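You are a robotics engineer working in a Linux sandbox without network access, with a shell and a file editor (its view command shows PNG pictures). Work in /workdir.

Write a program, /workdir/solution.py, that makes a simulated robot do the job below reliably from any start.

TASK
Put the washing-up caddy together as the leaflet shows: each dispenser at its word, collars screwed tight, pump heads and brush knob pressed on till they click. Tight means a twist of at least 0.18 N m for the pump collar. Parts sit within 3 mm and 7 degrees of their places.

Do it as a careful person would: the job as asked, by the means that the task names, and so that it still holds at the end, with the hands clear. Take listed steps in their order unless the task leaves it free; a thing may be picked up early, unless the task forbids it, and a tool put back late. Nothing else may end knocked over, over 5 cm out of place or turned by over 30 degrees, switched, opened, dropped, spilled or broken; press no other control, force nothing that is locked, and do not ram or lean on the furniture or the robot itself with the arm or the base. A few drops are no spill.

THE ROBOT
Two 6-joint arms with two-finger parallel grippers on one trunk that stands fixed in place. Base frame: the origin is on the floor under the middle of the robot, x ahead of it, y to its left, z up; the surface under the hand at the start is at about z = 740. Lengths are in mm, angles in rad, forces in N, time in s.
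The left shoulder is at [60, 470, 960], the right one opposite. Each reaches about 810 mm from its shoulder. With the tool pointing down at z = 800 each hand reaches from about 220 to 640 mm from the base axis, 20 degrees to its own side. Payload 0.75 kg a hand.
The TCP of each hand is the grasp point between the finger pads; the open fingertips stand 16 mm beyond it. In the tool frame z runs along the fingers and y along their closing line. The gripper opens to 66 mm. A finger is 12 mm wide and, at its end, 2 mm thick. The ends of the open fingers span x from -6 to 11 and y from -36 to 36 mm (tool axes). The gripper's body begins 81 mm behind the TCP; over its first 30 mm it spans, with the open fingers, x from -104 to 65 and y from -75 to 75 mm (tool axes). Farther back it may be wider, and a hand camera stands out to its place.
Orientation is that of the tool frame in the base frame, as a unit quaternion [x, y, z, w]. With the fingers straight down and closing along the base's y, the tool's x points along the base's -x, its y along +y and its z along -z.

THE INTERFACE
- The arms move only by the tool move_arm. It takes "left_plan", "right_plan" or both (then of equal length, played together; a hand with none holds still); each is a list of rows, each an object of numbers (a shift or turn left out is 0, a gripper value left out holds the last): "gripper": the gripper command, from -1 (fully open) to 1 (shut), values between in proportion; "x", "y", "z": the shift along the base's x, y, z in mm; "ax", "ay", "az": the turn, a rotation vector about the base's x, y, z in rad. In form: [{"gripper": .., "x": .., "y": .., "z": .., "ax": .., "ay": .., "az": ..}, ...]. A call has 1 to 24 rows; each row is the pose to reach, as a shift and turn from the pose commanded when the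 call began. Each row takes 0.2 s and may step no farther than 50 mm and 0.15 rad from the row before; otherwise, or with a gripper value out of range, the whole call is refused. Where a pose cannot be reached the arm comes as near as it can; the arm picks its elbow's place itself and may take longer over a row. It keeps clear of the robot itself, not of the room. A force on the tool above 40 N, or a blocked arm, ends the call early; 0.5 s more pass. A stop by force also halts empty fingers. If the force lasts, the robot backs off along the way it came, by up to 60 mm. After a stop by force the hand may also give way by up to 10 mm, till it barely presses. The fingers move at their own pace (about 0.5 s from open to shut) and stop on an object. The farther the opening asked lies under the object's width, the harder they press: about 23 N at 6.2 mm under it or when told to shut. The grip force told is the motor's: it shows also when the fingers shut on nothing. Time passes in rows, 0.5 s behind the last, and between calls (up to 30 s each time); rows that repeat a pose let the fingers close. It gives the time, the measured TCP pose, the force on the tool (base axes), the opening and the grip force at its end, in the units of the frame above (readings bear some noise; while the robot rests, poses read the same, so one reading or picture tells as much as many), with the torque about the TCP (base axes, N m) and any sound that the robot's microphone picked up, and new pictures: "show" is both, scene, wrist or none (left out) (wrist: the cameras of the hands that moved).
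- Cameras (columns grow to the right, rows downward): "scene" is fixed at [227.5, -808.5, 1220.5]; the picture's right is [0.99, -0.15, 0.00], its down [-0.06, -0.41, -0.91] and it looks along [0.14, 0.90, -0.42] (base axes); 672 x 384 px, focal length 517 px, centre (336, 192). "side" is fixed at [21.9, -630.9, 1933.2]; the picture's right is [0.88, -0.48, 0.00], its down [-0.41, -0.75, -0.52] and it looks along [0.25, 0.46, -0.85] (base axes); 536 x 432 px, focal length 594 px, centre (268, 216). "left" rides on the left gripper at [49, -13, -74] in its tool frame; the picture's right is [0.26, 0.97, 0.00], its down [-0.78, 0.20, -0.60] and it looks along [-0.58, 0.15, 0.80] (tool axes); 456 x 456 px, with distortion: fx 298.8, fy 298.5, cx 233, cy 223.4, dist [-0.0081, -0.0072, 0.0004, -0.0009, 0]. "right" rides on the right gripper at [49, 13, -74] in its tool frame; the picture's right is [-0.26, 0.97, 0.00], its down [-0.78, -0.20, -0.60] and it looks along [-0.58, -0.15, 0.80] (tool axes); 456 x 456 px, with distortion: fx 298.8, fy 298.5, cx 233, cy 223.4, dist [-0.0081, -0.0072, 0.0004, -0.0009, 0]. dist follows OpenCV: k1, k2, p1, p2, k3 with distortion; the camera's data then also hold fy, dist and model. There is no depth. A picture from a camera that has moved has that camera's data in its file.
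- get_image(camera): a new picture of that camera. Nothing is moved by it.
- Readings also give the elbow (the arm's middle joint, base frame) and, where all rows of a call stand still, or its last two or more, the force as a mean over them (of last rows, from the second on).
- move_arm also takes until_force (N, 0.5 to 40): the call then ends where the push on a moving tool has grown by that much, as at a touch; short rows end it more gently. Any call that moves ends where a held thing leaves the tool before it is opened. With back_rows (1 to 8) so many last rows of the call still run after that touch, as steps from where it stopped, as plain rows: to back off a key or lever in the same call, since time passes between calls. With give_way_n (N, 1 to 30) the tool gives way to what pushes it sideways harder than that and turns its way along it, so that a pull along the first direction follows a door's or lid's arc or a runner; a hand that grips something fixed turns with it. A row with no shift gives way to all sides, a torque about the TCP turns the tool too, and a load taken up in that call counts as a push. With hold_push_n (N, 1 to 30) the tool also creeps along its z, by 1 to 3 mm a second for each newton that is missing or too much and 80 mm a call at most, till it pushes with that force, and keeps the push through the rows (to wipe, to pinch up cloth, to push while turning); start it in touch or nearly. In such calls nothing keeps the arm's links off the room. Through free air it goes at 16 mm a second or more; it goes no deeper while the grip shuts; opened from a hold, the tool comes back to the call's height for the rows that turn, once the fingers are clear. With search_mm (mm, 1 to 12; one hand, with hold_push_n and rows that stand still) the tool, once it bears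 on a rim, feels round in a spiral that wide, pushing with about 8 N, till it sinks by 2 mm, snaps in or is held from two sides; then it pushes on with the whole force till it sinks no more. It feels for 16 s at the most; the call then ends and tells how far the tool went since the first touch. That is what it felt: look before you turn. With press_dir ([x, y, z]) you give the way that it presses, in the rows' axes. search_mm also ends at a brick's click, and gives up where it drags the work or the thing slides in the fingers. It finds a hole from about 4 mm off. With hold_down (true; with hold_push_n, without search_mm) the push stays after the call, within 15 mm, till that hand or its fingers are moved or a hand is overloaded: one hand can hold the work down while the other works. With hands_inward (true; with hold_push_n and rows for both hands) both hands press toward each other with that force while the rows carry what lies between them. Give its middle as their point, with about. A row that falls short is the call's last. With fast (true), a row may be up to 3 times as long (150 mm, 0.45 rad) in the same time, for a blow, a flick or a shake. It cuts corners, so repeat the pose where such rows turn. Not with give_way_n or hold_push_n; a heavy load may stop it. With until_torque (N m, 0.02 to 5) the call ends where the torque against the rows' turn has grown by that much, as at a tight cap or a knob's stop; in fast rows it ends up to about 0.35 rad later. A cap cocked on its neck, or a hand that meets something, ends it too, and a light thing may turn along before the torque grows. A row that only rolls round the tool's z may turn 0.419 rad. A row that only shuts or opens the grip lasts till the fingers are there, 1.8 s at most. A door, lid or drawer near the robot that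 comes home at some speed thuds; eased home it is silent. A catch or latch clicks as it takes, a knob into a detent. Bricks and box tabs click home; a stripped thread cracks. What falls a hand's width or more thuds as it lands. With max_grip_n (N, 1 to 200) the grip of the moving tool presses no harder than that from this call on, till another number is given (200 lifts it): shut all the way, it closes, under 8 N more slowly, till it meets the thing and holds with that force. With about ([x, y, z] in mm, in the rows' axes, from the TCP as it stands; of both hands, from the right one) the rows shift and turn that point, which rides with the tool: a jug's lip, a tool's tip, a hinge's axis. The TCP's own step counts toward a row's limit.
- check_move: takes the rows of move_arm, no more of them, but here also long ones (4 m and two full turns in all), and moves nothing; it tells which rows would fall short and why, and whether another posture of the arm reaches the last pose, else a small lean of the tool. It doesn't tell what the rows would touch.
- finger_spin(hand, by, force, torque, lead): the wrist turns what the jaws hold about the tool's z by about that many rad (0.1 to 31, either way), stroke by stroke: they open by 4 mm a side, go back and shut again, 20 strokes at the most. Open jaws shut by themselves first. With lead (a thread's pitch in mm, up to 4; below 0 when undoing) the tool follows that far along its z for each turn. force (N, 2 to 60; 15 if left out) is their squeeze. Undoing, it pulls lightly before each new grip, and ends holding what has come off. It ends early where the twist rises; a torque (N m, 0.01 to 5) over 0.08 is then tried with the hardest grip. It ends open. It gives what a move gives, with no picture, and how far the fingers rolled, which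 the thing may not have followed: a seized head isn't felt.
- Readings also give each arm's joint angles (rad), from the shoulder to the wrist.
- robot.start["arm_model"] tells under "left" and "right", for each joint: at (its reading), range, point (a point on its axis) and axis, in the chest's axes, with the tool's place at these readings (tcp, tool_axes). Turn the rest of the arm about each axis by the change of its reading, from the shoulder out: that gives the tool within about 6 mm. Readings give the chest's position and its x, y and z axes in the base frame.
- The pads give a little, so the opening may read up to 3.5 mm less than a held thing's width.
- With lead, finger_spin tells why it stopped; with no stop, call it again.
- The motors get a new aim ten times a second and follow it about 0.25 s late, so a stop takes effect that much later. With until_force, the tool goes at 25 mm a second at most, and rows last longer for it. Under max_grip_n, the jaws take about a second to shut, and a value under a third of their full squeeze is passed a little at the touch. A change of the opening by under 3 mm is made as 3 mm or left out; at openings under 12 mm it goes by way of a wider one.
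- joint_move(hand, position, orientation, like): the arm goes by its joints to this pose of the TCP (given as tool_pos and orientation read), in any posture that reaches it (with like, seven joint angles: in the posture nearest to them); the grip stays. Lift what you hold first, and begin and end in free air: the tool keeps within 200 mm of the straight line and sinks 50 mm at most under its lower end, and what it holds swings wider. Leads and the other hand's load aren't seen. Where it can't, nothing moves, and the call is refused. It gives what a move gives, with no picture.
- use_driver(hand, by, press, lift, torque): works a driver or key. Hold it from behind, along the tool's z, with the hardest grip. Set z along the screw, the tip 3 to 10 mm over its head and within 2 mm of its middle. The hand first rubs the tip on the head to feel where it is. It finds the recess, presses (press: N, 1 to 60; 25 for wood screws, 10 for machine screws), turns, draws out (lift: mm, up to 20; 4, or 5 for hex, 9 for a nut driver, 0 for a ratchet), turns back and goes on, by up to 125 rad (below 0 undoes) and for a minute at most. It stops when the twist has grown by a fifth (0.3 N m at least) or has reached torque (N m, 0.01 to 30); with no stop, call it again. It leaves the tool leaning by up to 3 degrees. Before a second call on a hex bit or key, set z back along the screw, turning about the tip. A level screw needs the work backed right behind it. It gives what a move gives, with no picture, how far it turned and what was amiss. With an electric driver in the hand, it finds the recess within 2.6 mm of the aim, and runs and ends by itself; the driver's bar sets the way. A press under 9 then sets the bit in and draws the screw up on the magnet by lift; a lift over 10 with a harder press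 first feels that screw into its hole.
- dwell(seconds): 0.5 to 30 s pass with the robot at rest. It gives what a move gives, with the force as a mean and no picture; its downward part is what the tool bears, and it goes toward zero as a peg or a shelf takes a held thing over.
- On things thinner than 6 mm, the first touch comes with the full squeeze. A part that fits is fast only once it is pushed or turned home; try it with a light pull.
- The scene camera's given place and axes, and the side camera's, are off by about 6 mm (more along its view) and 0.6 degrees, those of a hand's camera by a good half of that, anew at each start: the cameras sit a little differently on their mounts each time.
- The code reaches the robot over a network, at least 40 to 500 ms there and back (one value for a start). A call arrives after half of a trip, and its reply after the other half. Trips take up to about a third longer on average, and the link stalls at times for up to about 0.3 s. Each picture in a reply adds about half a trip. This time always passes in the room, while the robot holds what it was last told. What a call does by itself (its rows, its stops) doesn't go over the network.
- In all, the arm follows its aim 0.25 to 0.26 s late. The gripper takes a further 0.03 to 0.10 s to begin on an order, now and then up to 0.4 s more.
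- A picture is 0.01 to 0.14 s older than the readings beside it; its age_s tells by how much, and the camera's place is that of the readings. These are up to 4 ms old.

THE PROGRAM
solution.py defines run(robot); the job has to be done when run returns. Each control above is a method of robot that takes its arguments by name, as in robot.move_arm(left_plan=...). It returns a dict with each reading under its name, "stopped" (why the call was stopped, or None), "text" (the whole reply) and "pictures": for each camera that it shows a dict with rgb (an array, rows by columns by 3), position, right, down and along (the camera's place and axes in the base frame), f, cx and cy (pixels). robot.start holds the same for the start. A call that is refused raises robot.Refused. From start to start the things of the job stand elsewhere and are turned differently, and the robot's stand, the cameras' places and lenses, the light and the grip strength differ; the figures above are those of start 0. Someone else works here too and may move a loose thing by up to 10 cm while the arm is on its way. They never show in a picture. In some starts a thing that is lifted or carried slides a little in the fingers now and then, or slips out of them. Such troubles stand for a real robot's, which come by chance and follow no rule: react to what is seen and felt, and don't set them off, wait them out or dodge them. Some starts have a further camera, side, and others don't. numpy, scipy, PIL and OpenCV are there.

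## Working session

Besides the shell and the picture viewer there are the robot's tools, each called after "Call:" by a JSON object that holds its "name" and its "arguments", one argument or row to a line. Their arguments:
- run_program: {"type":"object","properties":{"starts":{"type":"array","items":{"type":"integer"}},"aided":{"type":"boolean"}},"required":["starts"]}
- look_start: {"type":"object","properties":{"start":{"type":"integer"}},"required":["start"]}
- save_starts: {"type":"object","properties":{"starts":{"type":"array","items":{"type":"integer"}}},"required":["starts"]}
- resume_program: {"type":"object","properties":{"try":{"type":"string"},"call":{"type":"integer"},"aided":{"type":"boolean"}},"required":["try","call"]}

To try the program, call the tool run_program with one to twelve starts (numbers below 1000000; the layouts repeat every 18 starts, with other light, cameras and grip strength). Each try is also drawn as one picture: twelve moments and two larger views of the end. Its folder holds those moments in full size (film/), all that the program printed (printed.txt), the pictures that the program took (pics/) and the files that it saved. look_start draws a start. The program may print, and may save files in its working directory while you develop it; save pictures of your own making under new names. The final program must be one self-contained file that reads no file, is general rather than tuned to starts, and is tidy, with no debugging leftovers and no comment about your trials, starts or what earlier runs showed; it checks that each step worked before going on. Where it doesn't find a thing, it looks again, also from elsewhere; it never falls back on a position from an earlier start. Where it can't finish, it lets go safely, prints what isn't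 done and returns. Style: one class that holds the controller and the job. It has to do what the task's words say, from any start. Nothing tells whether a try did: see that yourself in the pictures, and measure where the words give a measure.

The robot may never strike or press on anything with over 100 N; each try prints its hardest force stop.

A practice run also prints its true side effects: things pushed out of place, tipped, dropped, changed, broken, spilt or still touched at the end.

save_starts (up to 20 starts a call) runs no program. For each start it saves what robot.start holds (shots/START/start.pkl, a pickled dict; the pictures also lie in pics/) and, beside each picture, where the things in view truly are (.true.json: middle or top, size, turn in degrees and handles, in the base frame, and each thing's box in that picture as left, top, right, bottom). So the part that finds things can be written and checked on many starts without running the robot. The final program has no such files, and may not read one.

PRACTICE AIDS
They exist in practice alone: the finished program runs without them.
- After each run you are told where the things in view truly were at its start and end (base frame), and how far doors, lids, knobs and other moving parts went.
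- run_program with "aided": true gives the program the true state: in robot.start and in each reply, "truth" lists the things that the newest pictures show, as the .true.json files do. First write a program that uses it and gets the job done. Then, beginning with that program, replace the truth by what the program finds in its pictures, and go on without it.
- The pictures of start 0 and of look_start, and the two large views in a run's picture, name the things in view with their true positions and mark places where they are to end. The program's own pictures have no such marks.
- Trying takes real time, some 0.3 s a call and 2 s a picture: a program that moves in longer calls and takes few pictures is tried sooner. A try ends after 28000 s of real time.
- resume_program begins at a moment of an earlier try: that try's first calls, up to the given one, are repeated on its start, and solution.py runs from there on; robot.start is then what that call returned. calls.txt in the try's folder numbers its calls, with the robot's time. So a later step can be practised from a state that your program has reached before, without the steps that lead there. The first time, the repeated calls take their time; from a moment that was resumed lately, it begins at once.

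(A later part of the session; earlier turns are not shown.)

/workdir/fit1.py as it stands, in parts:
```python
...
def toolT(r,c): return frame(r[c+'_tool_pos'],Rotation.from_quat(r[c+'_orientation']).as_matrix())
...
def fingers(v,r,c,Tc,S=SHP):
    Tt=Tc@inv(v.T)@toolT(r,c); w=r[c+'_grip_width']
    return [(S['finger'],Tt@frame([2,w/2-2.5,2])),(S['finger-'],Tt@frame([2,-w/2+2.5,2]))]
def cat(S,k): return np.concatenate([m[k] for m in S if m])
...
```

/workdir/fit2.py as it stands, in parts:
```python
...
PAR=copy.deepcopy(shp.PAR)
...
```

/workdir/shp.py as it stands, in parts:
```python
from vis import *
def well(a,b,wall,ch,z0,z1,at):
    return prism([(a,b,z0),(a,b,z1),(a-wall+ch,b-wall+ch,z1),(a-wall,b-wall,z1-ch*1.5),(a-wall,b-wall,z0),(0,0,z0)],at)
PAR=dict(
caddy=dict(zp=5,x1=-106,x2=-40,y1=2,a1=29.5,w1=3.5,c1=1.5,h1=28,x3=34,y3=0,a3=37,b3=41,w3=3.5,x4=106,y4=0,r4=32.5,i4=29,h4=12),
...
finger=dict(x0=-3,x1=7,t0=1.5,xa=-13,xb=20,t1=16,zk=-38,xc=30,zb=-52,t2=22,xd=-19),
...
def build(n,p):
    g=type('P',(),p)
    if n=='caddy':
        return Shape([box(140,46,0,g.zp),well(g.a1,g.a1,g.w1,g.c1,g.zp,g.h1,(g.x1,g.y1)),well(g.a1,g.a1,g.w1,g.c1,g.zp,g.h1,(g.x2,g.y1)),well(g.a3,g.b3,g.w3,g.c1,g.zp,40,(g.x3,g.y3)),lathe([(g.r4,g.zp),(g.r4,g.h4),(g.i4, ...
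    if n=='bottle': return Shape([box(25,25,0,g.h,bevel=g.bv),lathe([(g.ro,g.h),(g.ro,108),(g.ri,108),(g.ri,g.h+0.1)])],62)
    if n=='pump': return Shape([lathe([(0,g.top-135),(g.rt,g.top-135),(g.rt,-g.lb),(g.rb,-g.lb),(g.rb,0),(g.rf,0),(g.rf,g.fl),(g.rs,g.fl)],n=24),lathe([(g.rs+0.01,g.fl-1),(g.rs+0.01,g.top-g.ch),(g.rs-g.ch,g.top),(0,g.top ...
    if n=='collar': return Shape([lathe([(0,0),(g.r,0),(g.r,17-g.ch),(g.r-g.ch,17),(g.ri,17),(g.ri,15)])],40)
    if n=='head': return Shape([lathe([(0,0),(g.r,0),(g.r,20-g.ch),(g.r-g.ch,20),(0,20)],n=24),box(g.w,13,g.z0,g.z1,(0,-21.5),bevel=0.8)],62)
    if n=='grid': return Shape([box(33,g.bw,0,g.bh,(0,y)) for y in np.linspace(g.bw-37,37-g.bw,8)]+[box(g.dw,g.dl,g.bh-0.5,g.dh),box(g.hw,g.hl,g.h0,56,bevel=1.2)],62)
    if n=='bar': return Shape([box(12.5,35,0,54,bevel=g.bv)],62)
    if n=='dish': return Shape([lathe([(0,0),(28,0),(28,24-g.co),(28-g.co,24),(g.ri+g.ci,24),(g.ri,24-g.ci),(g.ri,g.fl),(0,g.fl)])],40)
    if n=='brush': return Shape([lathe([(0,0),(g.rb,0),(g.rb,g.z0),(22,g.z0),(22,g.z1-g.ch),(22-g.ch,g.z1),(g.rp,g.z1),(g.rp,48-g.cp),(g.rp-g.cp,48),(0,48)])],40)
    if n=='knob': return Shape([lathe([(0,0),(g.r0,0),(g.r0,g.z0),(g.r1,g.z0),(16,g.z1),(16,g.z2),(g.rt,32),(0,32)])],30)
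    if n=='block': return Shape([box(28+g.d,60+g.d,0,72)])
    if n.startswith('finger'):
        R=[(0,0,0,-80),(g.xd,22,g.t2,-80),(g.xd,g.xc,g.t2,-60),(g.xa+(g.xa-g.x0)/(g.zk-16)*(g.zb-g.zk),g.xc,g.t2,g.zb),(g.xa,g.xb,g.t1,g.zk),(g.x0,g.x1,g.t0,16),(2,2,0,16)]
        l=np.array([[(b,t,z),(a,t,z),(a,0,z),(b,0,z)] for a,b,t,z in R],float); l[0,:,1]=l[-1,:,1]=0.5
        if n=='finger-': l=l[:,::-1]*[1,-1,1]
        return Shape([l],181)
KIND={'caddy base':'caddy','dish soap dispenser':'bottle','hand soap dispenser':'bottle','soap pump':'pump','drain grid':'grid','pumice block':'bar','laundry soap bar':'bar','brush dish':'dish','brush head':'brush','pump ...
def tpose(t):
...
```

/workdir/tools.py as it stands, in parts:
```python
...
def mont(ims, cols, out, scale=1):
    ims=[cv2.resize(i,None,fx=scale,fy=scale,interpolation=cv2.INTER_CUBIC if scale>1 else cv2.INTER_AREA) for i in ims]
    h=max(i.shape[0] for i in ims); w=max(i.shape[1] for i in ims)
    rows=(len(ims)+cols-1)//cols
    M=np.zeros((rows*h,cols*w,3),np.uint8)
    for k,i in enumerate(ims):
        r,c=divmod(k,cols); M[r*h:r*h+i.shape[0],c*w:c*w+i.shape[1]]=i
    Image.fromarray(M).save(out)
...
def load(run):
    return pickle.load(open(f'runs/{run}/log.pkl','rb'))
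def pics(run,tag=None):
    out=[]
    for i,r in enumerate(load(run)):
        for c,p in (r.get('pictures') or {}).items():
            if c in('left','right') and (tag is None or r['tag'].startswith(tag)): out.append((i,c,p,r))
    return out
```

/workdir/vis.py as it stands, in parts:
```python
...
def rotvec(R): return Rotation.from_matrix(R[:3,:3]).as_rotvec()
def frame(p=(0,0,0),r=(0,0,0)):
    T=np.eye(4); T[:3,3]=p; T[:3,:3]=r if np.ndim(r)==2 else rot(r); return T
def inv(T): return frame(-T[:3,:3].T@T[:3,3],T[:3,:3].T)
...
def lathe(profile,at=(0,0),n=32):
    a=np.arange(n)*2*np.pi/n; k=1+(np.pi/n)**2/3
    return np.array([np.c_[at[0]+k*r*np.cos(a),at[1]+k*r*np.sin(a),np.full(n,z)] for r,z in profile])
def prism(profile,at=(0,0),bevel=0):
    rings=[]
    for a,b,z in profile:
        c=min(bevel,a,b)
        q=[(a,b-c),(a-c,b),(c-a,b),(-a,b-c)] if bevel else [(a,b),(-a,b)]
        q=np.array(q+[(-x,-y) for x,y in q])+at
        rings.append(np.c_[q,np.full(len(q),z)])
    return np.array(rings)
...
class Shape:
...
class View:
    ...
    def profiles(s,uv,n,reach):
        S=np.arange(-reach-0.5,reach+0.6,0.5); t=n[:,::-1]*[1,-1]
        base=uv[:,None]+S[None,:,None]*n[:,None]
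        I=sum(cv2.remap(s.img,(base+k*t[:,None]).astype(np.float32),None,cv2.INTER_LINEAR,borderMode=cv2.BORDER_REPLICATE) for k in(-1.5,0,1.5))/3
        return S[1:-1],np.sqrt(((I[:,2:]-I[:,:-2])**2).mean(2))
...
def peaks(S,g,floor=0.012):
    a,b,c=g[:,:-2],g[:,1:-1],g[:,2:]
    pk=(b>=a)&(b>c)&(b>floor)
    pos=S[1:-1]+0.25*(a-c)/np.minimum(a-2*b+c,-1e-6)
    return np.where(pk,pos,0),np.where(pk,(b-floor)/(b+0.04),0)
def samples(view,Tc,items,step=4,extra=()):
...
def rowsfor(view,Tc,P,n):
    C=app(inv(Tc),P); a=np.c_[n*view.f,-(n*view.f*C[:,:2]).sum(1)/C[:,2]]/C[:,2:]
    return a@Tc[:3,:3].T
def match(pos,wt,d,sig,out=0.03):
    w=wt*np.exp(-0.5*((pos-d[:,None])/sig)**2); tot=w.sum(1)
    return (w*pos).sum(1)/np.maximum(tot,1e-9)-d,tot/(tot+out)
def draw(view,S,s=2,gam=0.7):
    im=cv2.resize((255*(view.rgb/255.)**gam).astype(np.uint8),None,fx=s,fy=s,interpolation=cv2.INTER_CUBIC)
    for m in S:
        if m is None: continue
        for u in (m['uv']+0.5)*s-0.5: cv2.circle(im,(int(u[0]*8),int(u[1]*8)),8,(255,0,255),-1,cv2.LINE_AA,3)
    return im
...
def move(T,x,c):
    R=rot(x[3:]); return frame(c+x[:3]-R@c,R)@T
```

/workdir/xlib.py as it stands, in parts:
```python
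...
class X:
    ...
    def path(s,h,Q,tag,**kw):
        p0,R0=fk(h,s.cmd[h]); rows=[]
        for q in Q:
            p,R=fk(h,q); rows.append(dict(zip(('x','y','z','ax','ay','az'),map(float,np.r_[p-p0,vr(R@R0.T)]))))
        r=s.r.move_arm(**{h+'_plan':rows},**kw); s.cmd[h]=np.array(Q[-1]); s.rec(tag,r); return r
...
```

View /workdir/v/a.png

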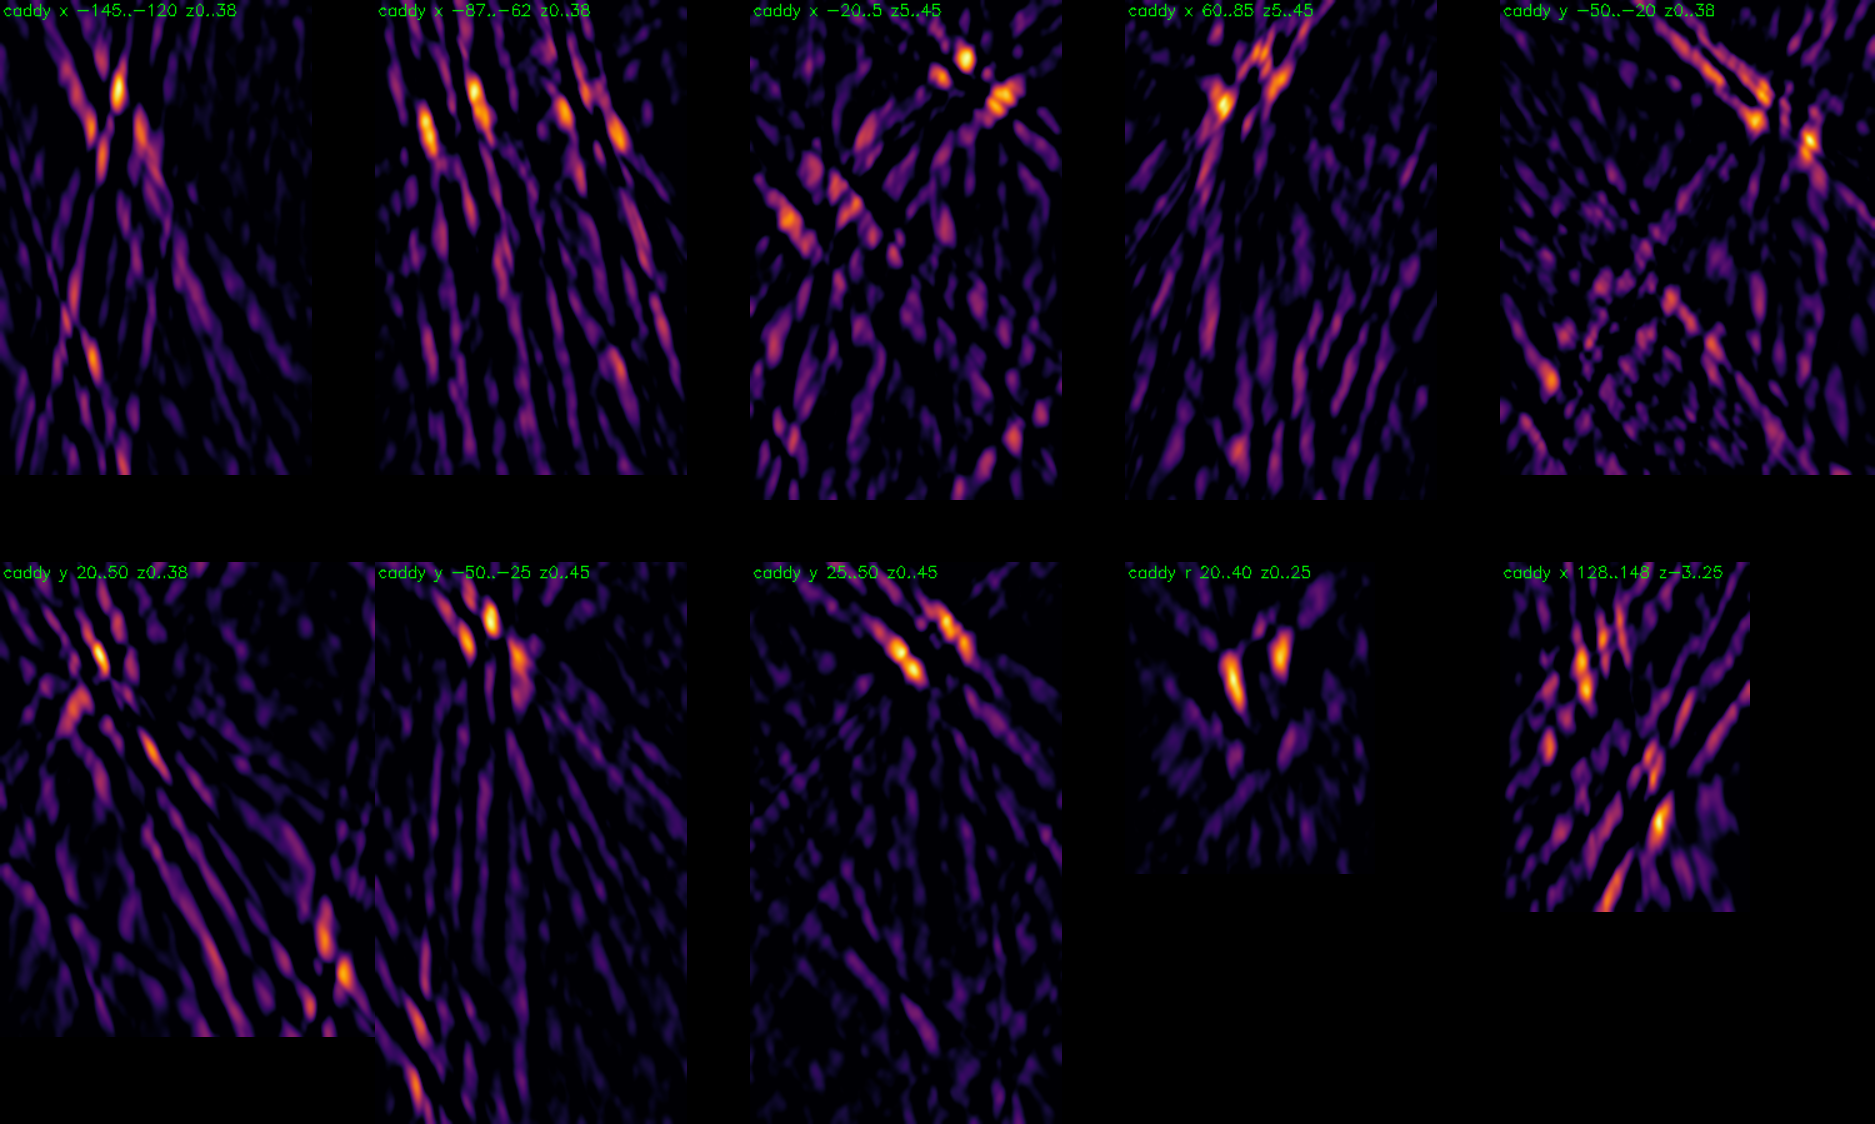

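```bash
cd /workdir && python3 - <<'E'
s=open('shp.py').read()
a=s.index('def well'); b=s.index('PAR=dict')
s=s[:a]+'''def well(a,b,g,h,at):
    return prism([(a+w,b+w,z) for w,z in[(g.w,g.zp),(g.w,h-5),(g.e,h-g.f),(g.c,h),(0,h-g.d),(0,g.zp)]],at)
'''+s[b:]
import re
s=re.sub(r"caddy=dict\(.*\n","caddy=dict(zp=8,x1=-108,x2=-42,y1=0,a1=25.6,h1=30.3,h3=40.3,w=3,e=4.7,f=1.7,c=3,d=3,x3=34,a3=34,b3=38,x4=106,r4=32.2,i4=28.7,h4=16,pb=1,px=140,py=46),\n",s)
s=re.sub(r"        return Shape\(\[box\(140.*\n","        return Shape([prism([(g.px,g.py,0),(g.px,g.py,g.zp-g.pb),(g.px-g.pb,g.py-g.pb,g.zp),(0,0,g.zp)]),well(g.a1,g.a1,g,g.h1,(g.x1,g.y1)),well(g.a1,g.a1,g,g.h1,(g.x2,g.y1)),well(g.a3,g.b3,g,g.h3,(g.x3,0)),lathe([(g.r4,g.zp),(g.r4,g.h4),(g.i4,g.h4),(g.i4,g.zp)],(g.x4,0))],60)\n",s)
s=re.sub(r"pump=dict\(.*\n","pump=dict(rs=5.7,top=35,fl=1.5,rf=11.4,rb=7.6,lb=38,rt=2.5,ch=1),\n",s)
s=s.replace("(g.rs+0.01,g.fl-1)","(g.rs+0.01,g.fl-0.1)")
s=s[:s.index("    if n.startswith('finger')")]+'''    if n.startswith('finger'):
        R=[(0,0,8,8,-80),(g.xa-2,22,g.s*96,g.t1+4,-80),(g.xa-2,g.xc,g.s*77,g.t1+4,-61),(g.xa-2,g.xc,g.s*68,g.t1+3,g.zb),(g.xa,g.xb,g.s*(16-g.zk),g.t1,g.zk),(g.x0,g.x1,g.y0,g.t0,g.zt),(2,2,1,1,g.zt)]
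        l=np.array([[(b,t,z),(a,t,z),(a,i,z),(b,i,z)] for a,b,i,t,z in R],float)
        if n=='finger-': l=l[:,::-1]*[1,-1,1]
        return Shape([l],181)
'''+s[s.index('KIND='):]
s=re.sub(r"finger=dict\(.*\n","finger=dict(x0=-2,x1=8.5,y0=0,t0=2,zt=16,xa=-11.5,xb=23,t1=17,s=0.06,zk=-40,xc=33,zb=-52),\n",s)
open('shp.py','w').write(s)
s=open('fit1.py').read()
s=s.replace("""    Tt=Tc@inv(v.T)@toolT(r,c); w=r[c+'_grip_width']
    return [(S['finger'],Tt@frame([2,w/2-2.5,2])),(S['finger-'],Tt@frame([2,-w/2+2.5,2]))]""","""    Tt=Tc@inv(v.T)@toolT(r,c); w=r[c+'_grip_width']
    return [(S['finger'],Tt@frame([2,w/2-2.5,2])),(S['finger-'],Tt@frame([2,-w/2+2.5,2])),(S['finger'],Tt@frame([-2,w/2-2.5,0])),(S['finger-'],Tt@frame([-2,-w/2+2.5,0]))]""")
open('fit1.py','w').write(s)
E
python3 - <<'E'
import pickle,sys; sys.path.insert(0,'/workdir')
p=pickle.load(open('/workdir/v/par.pkl','rb'))
for k in('caddy','pump','finger'): p[k]={}
pickle.dump(p,open('/workdir/v/par.pkl','wb'))
E
cat > fit8.py <<'E'
from fit1 import *
import shp
np.set_printoptions(suppress=True,linewidth=200,precision=2)
MT=pickle.load(open('v/mount.pkl','rb')); M0=dict(MT); par=dict(shp.PAR['finger']); keys=[k for k in par if k not in('zt',)]
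V=[]
for run in sorted({r for r,h in MT}):
    for k,(i,c,p,r) in enumerate(pics(run)):
        if r['tag'][:4]=='fing' and r[c+'_grip_width']>10 or r['tag']=='survey' and k%3==0: V.append(((run,c),View(p),r[c+'_grip_width']))
mi={m:len(keys)+6*j for j,m in enumerate(MT)}; N=len(keys)+6*len(MT)
def items(par,w): return [(build('finger',par),frame([0,w/2,0])),(build('finger-',par),frame([0,-w/2,0]))]
for sig in (8,6,5,4,3,3,2,2,1.5,1.5,1,1,1):
    dV={}
    for k in keys:
        p=dict(par); p[k]+=0.001; dV[k]=[(build(n,p).V-build(n,par).V)/0.001 for n in('finger','finger-')]
    H=np.zeros((N,N)); g=np.zeros(N); Q=[]
    for m,v,w in V:
        it=items(par,w); Tc=MT[m]
        for f,(s,(sh,T)) in enumerate(zip(samples(v,Tc,it,6),it)):
            if not s: continue
            a=rowsfor(v,Tc,s['P'],s['n']); J=np.zeros((len(a),N)); E=sh.E[s['e']]
            J[:,mi[m]:mi[m]+6]=-np.c_[a,np.cross(s['P']-Tc[:3,3],a)]
            for j,k in enumerate(keys): d=dV[k][f]; J[:,j]=(a*(d[E[:,0]]*(1-s['t'][:,None])+d[E[:,1]]*s['t'][:,None])).sum(1)
            res,wt=match(*peaks(*v.profiles(s['uv'],s['n'],int(2+2.5*sig))),np.zeros(len(a)),sig)
            W=wt/(30*sig*sig)*np.where(s['P'][:,2]>-39,1,0.01); H+=(J.T*W)@J; g+=J.T@(W*res); Q.append((wt*np.exp(-res**2))[s['P'][:,2]>-39].mean())
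    for j,k in enumerate(keys): H[j,j]+=1e3 if k=='s' else 0.2
    for m,j in mi.items():
        w=np.array([.8,.8,.8,.004,.004,.004])**-2.; H[range(j,j+6),range(j,j+6)]+=w; g[j:j+6]-=w*np.r_[MT[m][:3,3]-M0[m][:3,3],rotvec(MT[m]@inv(M0[m]))]
    x=np.linalg.solve(H,g)
    for j,k in enumerate(keys): par[k]+=x[j]
    for m,j in mi.items(): MT[m]=move(MT[m],x[j:j+6],MT[m][:3,3])
print(np.mean(Q),{k:round(float(v),3) for k,v in par.items()})
for m in MT: print(m,MT[m][:3,3],MT[m][:3,3]-M0[m][:3,3],rotvec(MT[m]@inv(M0[m]))*1e3)
pickle.dump((par,MT),open('v/finger.pkl','wb'))
ims=[]
for run,k in(('005_start12',2),('005_start12',4),('005_start12',5),('005_start8',8),('005_start8',10),('005_start8',12)):
    i,c,p,r=pics(run)[k]; v=View(p); ims.append(draw(v,samples(v,MT[run,c],items(par,r[c+'_grip_width']),5),1.4,0.45))
mont(ims,3,'v/a.png')
E
python3 fit8.py & python3 fit2.py "(1.2,1,1,0.8,0.8,0.7,0.7,0.7)" "[]"; wait
```

```text
0.8877963667634508 {'x0': -1.73, 'x1': 8.229, 'y0': 0.095, 't0': 1.763, 'zt': 16.0, 'xa': -20.752, 'xb': 19.211, 't1': 25.177, 's': 0.099, 'zk': -37.865, 'xc': 33.376, 'zb': -51.656}
('005_start7', 'left') [ 49.41 -14.21 -76.52] [ 0.54 -0.86  0.18] [0.94 1.14 1.32]
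('005_start7', 'right') [ 45.57  13.42 -72.99] [-0.02 -0.48  0.27] [-0.11  0.25  2.12]
('005_start12', 'left') [ 50.16 -16.63 -73.76] [-0.99  0.26 -0.05] [-0.07  0.26 -0.67]
('005_start12', 'right') [ 47.16   8.57 -69.76] [-0.12  0.4   0.06] [ 0.32  0.12 -2.24]
('005_start17', 'left') [ 49.91 -13.26 -78.77] [-0.18  1.36  0.46] [-2.01  0.85  1.42]
('005_start17', 'right') [ 43.48  13.91 -67.89] [0.78 0.86 0.67] [-1.06 -0.74  0.67]
('005_start8', 'left') [ 41.81 -11.92 -68.19] [-0.23  0.95 -0.07] [ 0.02 -1.33 -5.32]
('005_start8', 'right') [ 47.86  11.18 -73.24] [ 0.23  0.33 -0.24] [ 0.06  0.88 -1.96]
1.2 285 0.729 1.13
1 285 0.741 0.93
1 285 0.743 0.54
0.8 285 0.726 0.56
0.8 285 0.728 0.37
0.7 285 0.718 0.17
0.7 285 0.718 0.13
0.7 285 0.719 0.22
caddy {'zp': 10.3, 'x1': -108.09, 'x2': -42.08, 'y1': 0.08, 'a1': 25.6, 'h1': 31.04, 'h3': 41.14, 'w': 4.04, 'e': 4.01, 'f': 1.73, 'c': 3.17, 'd': 3.65, 'x3': 33.64, 'a3': 33.81, 'b3': 37.82, 'x4': 105.76, 'r4': 32.28, 'i4': 28.27, 'h4': 18.2, 'pb': 1.32, 'px': 139.52, 'py': 45.72}
bottle {'h': 90.64, 'ro': 11.96, 'ri': 7.98, 'bv': 3.11}
pump {'rs': 5.75, 'top': 32.9, 'fl': -0.69, 'rf': 11.41, 'rb': 7.96, 'lb': 37.25, 'rt': 5.25, 'ch': 0.48}
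collar {'r': 15.31, 'ri': 6.05, 'ch': 0.1}
head {'r': 10.15, 'w': 3.67, 'z0': 14.03, 'z1': 19.15, 'ch': 1.0}
grid {'bw': 2.59, 'bh': 5.65, 'dw': 1.97, 'dl': 35.43, 'dh': 41.85, 'hw': 4.94, 'hl': 13.79, 'h0': 41.11}
bar {'bv': 2.18}
dish {'ri': 22.68, 'ci': 0.15, 'co': -0.03, 'fl': 6.72}
brush {'rb': 20.61, 'z0': 21.46, 'z1': 34.72, 'ch': -0.03, 'rp': 4.88, 'cp': -0.03}
knob {'r0': 11.3, 'z0': 15.33, 'z1': 15.82, 'z2': 26.81, 'rt': 10.95, 'r1': 14.63}
block {'d': -0.25}
finger {'x0': -2.0, 'x1': 8.5, 'y0': 0.0, 't0': 2.0, 'zt': 16.0, 'xa': -11.5, 'xb': 23.0, 't1': 17.0, 's': 0.06, 'zk': -40.0, 'xc': 33.0, 'zb': -52.0}
```

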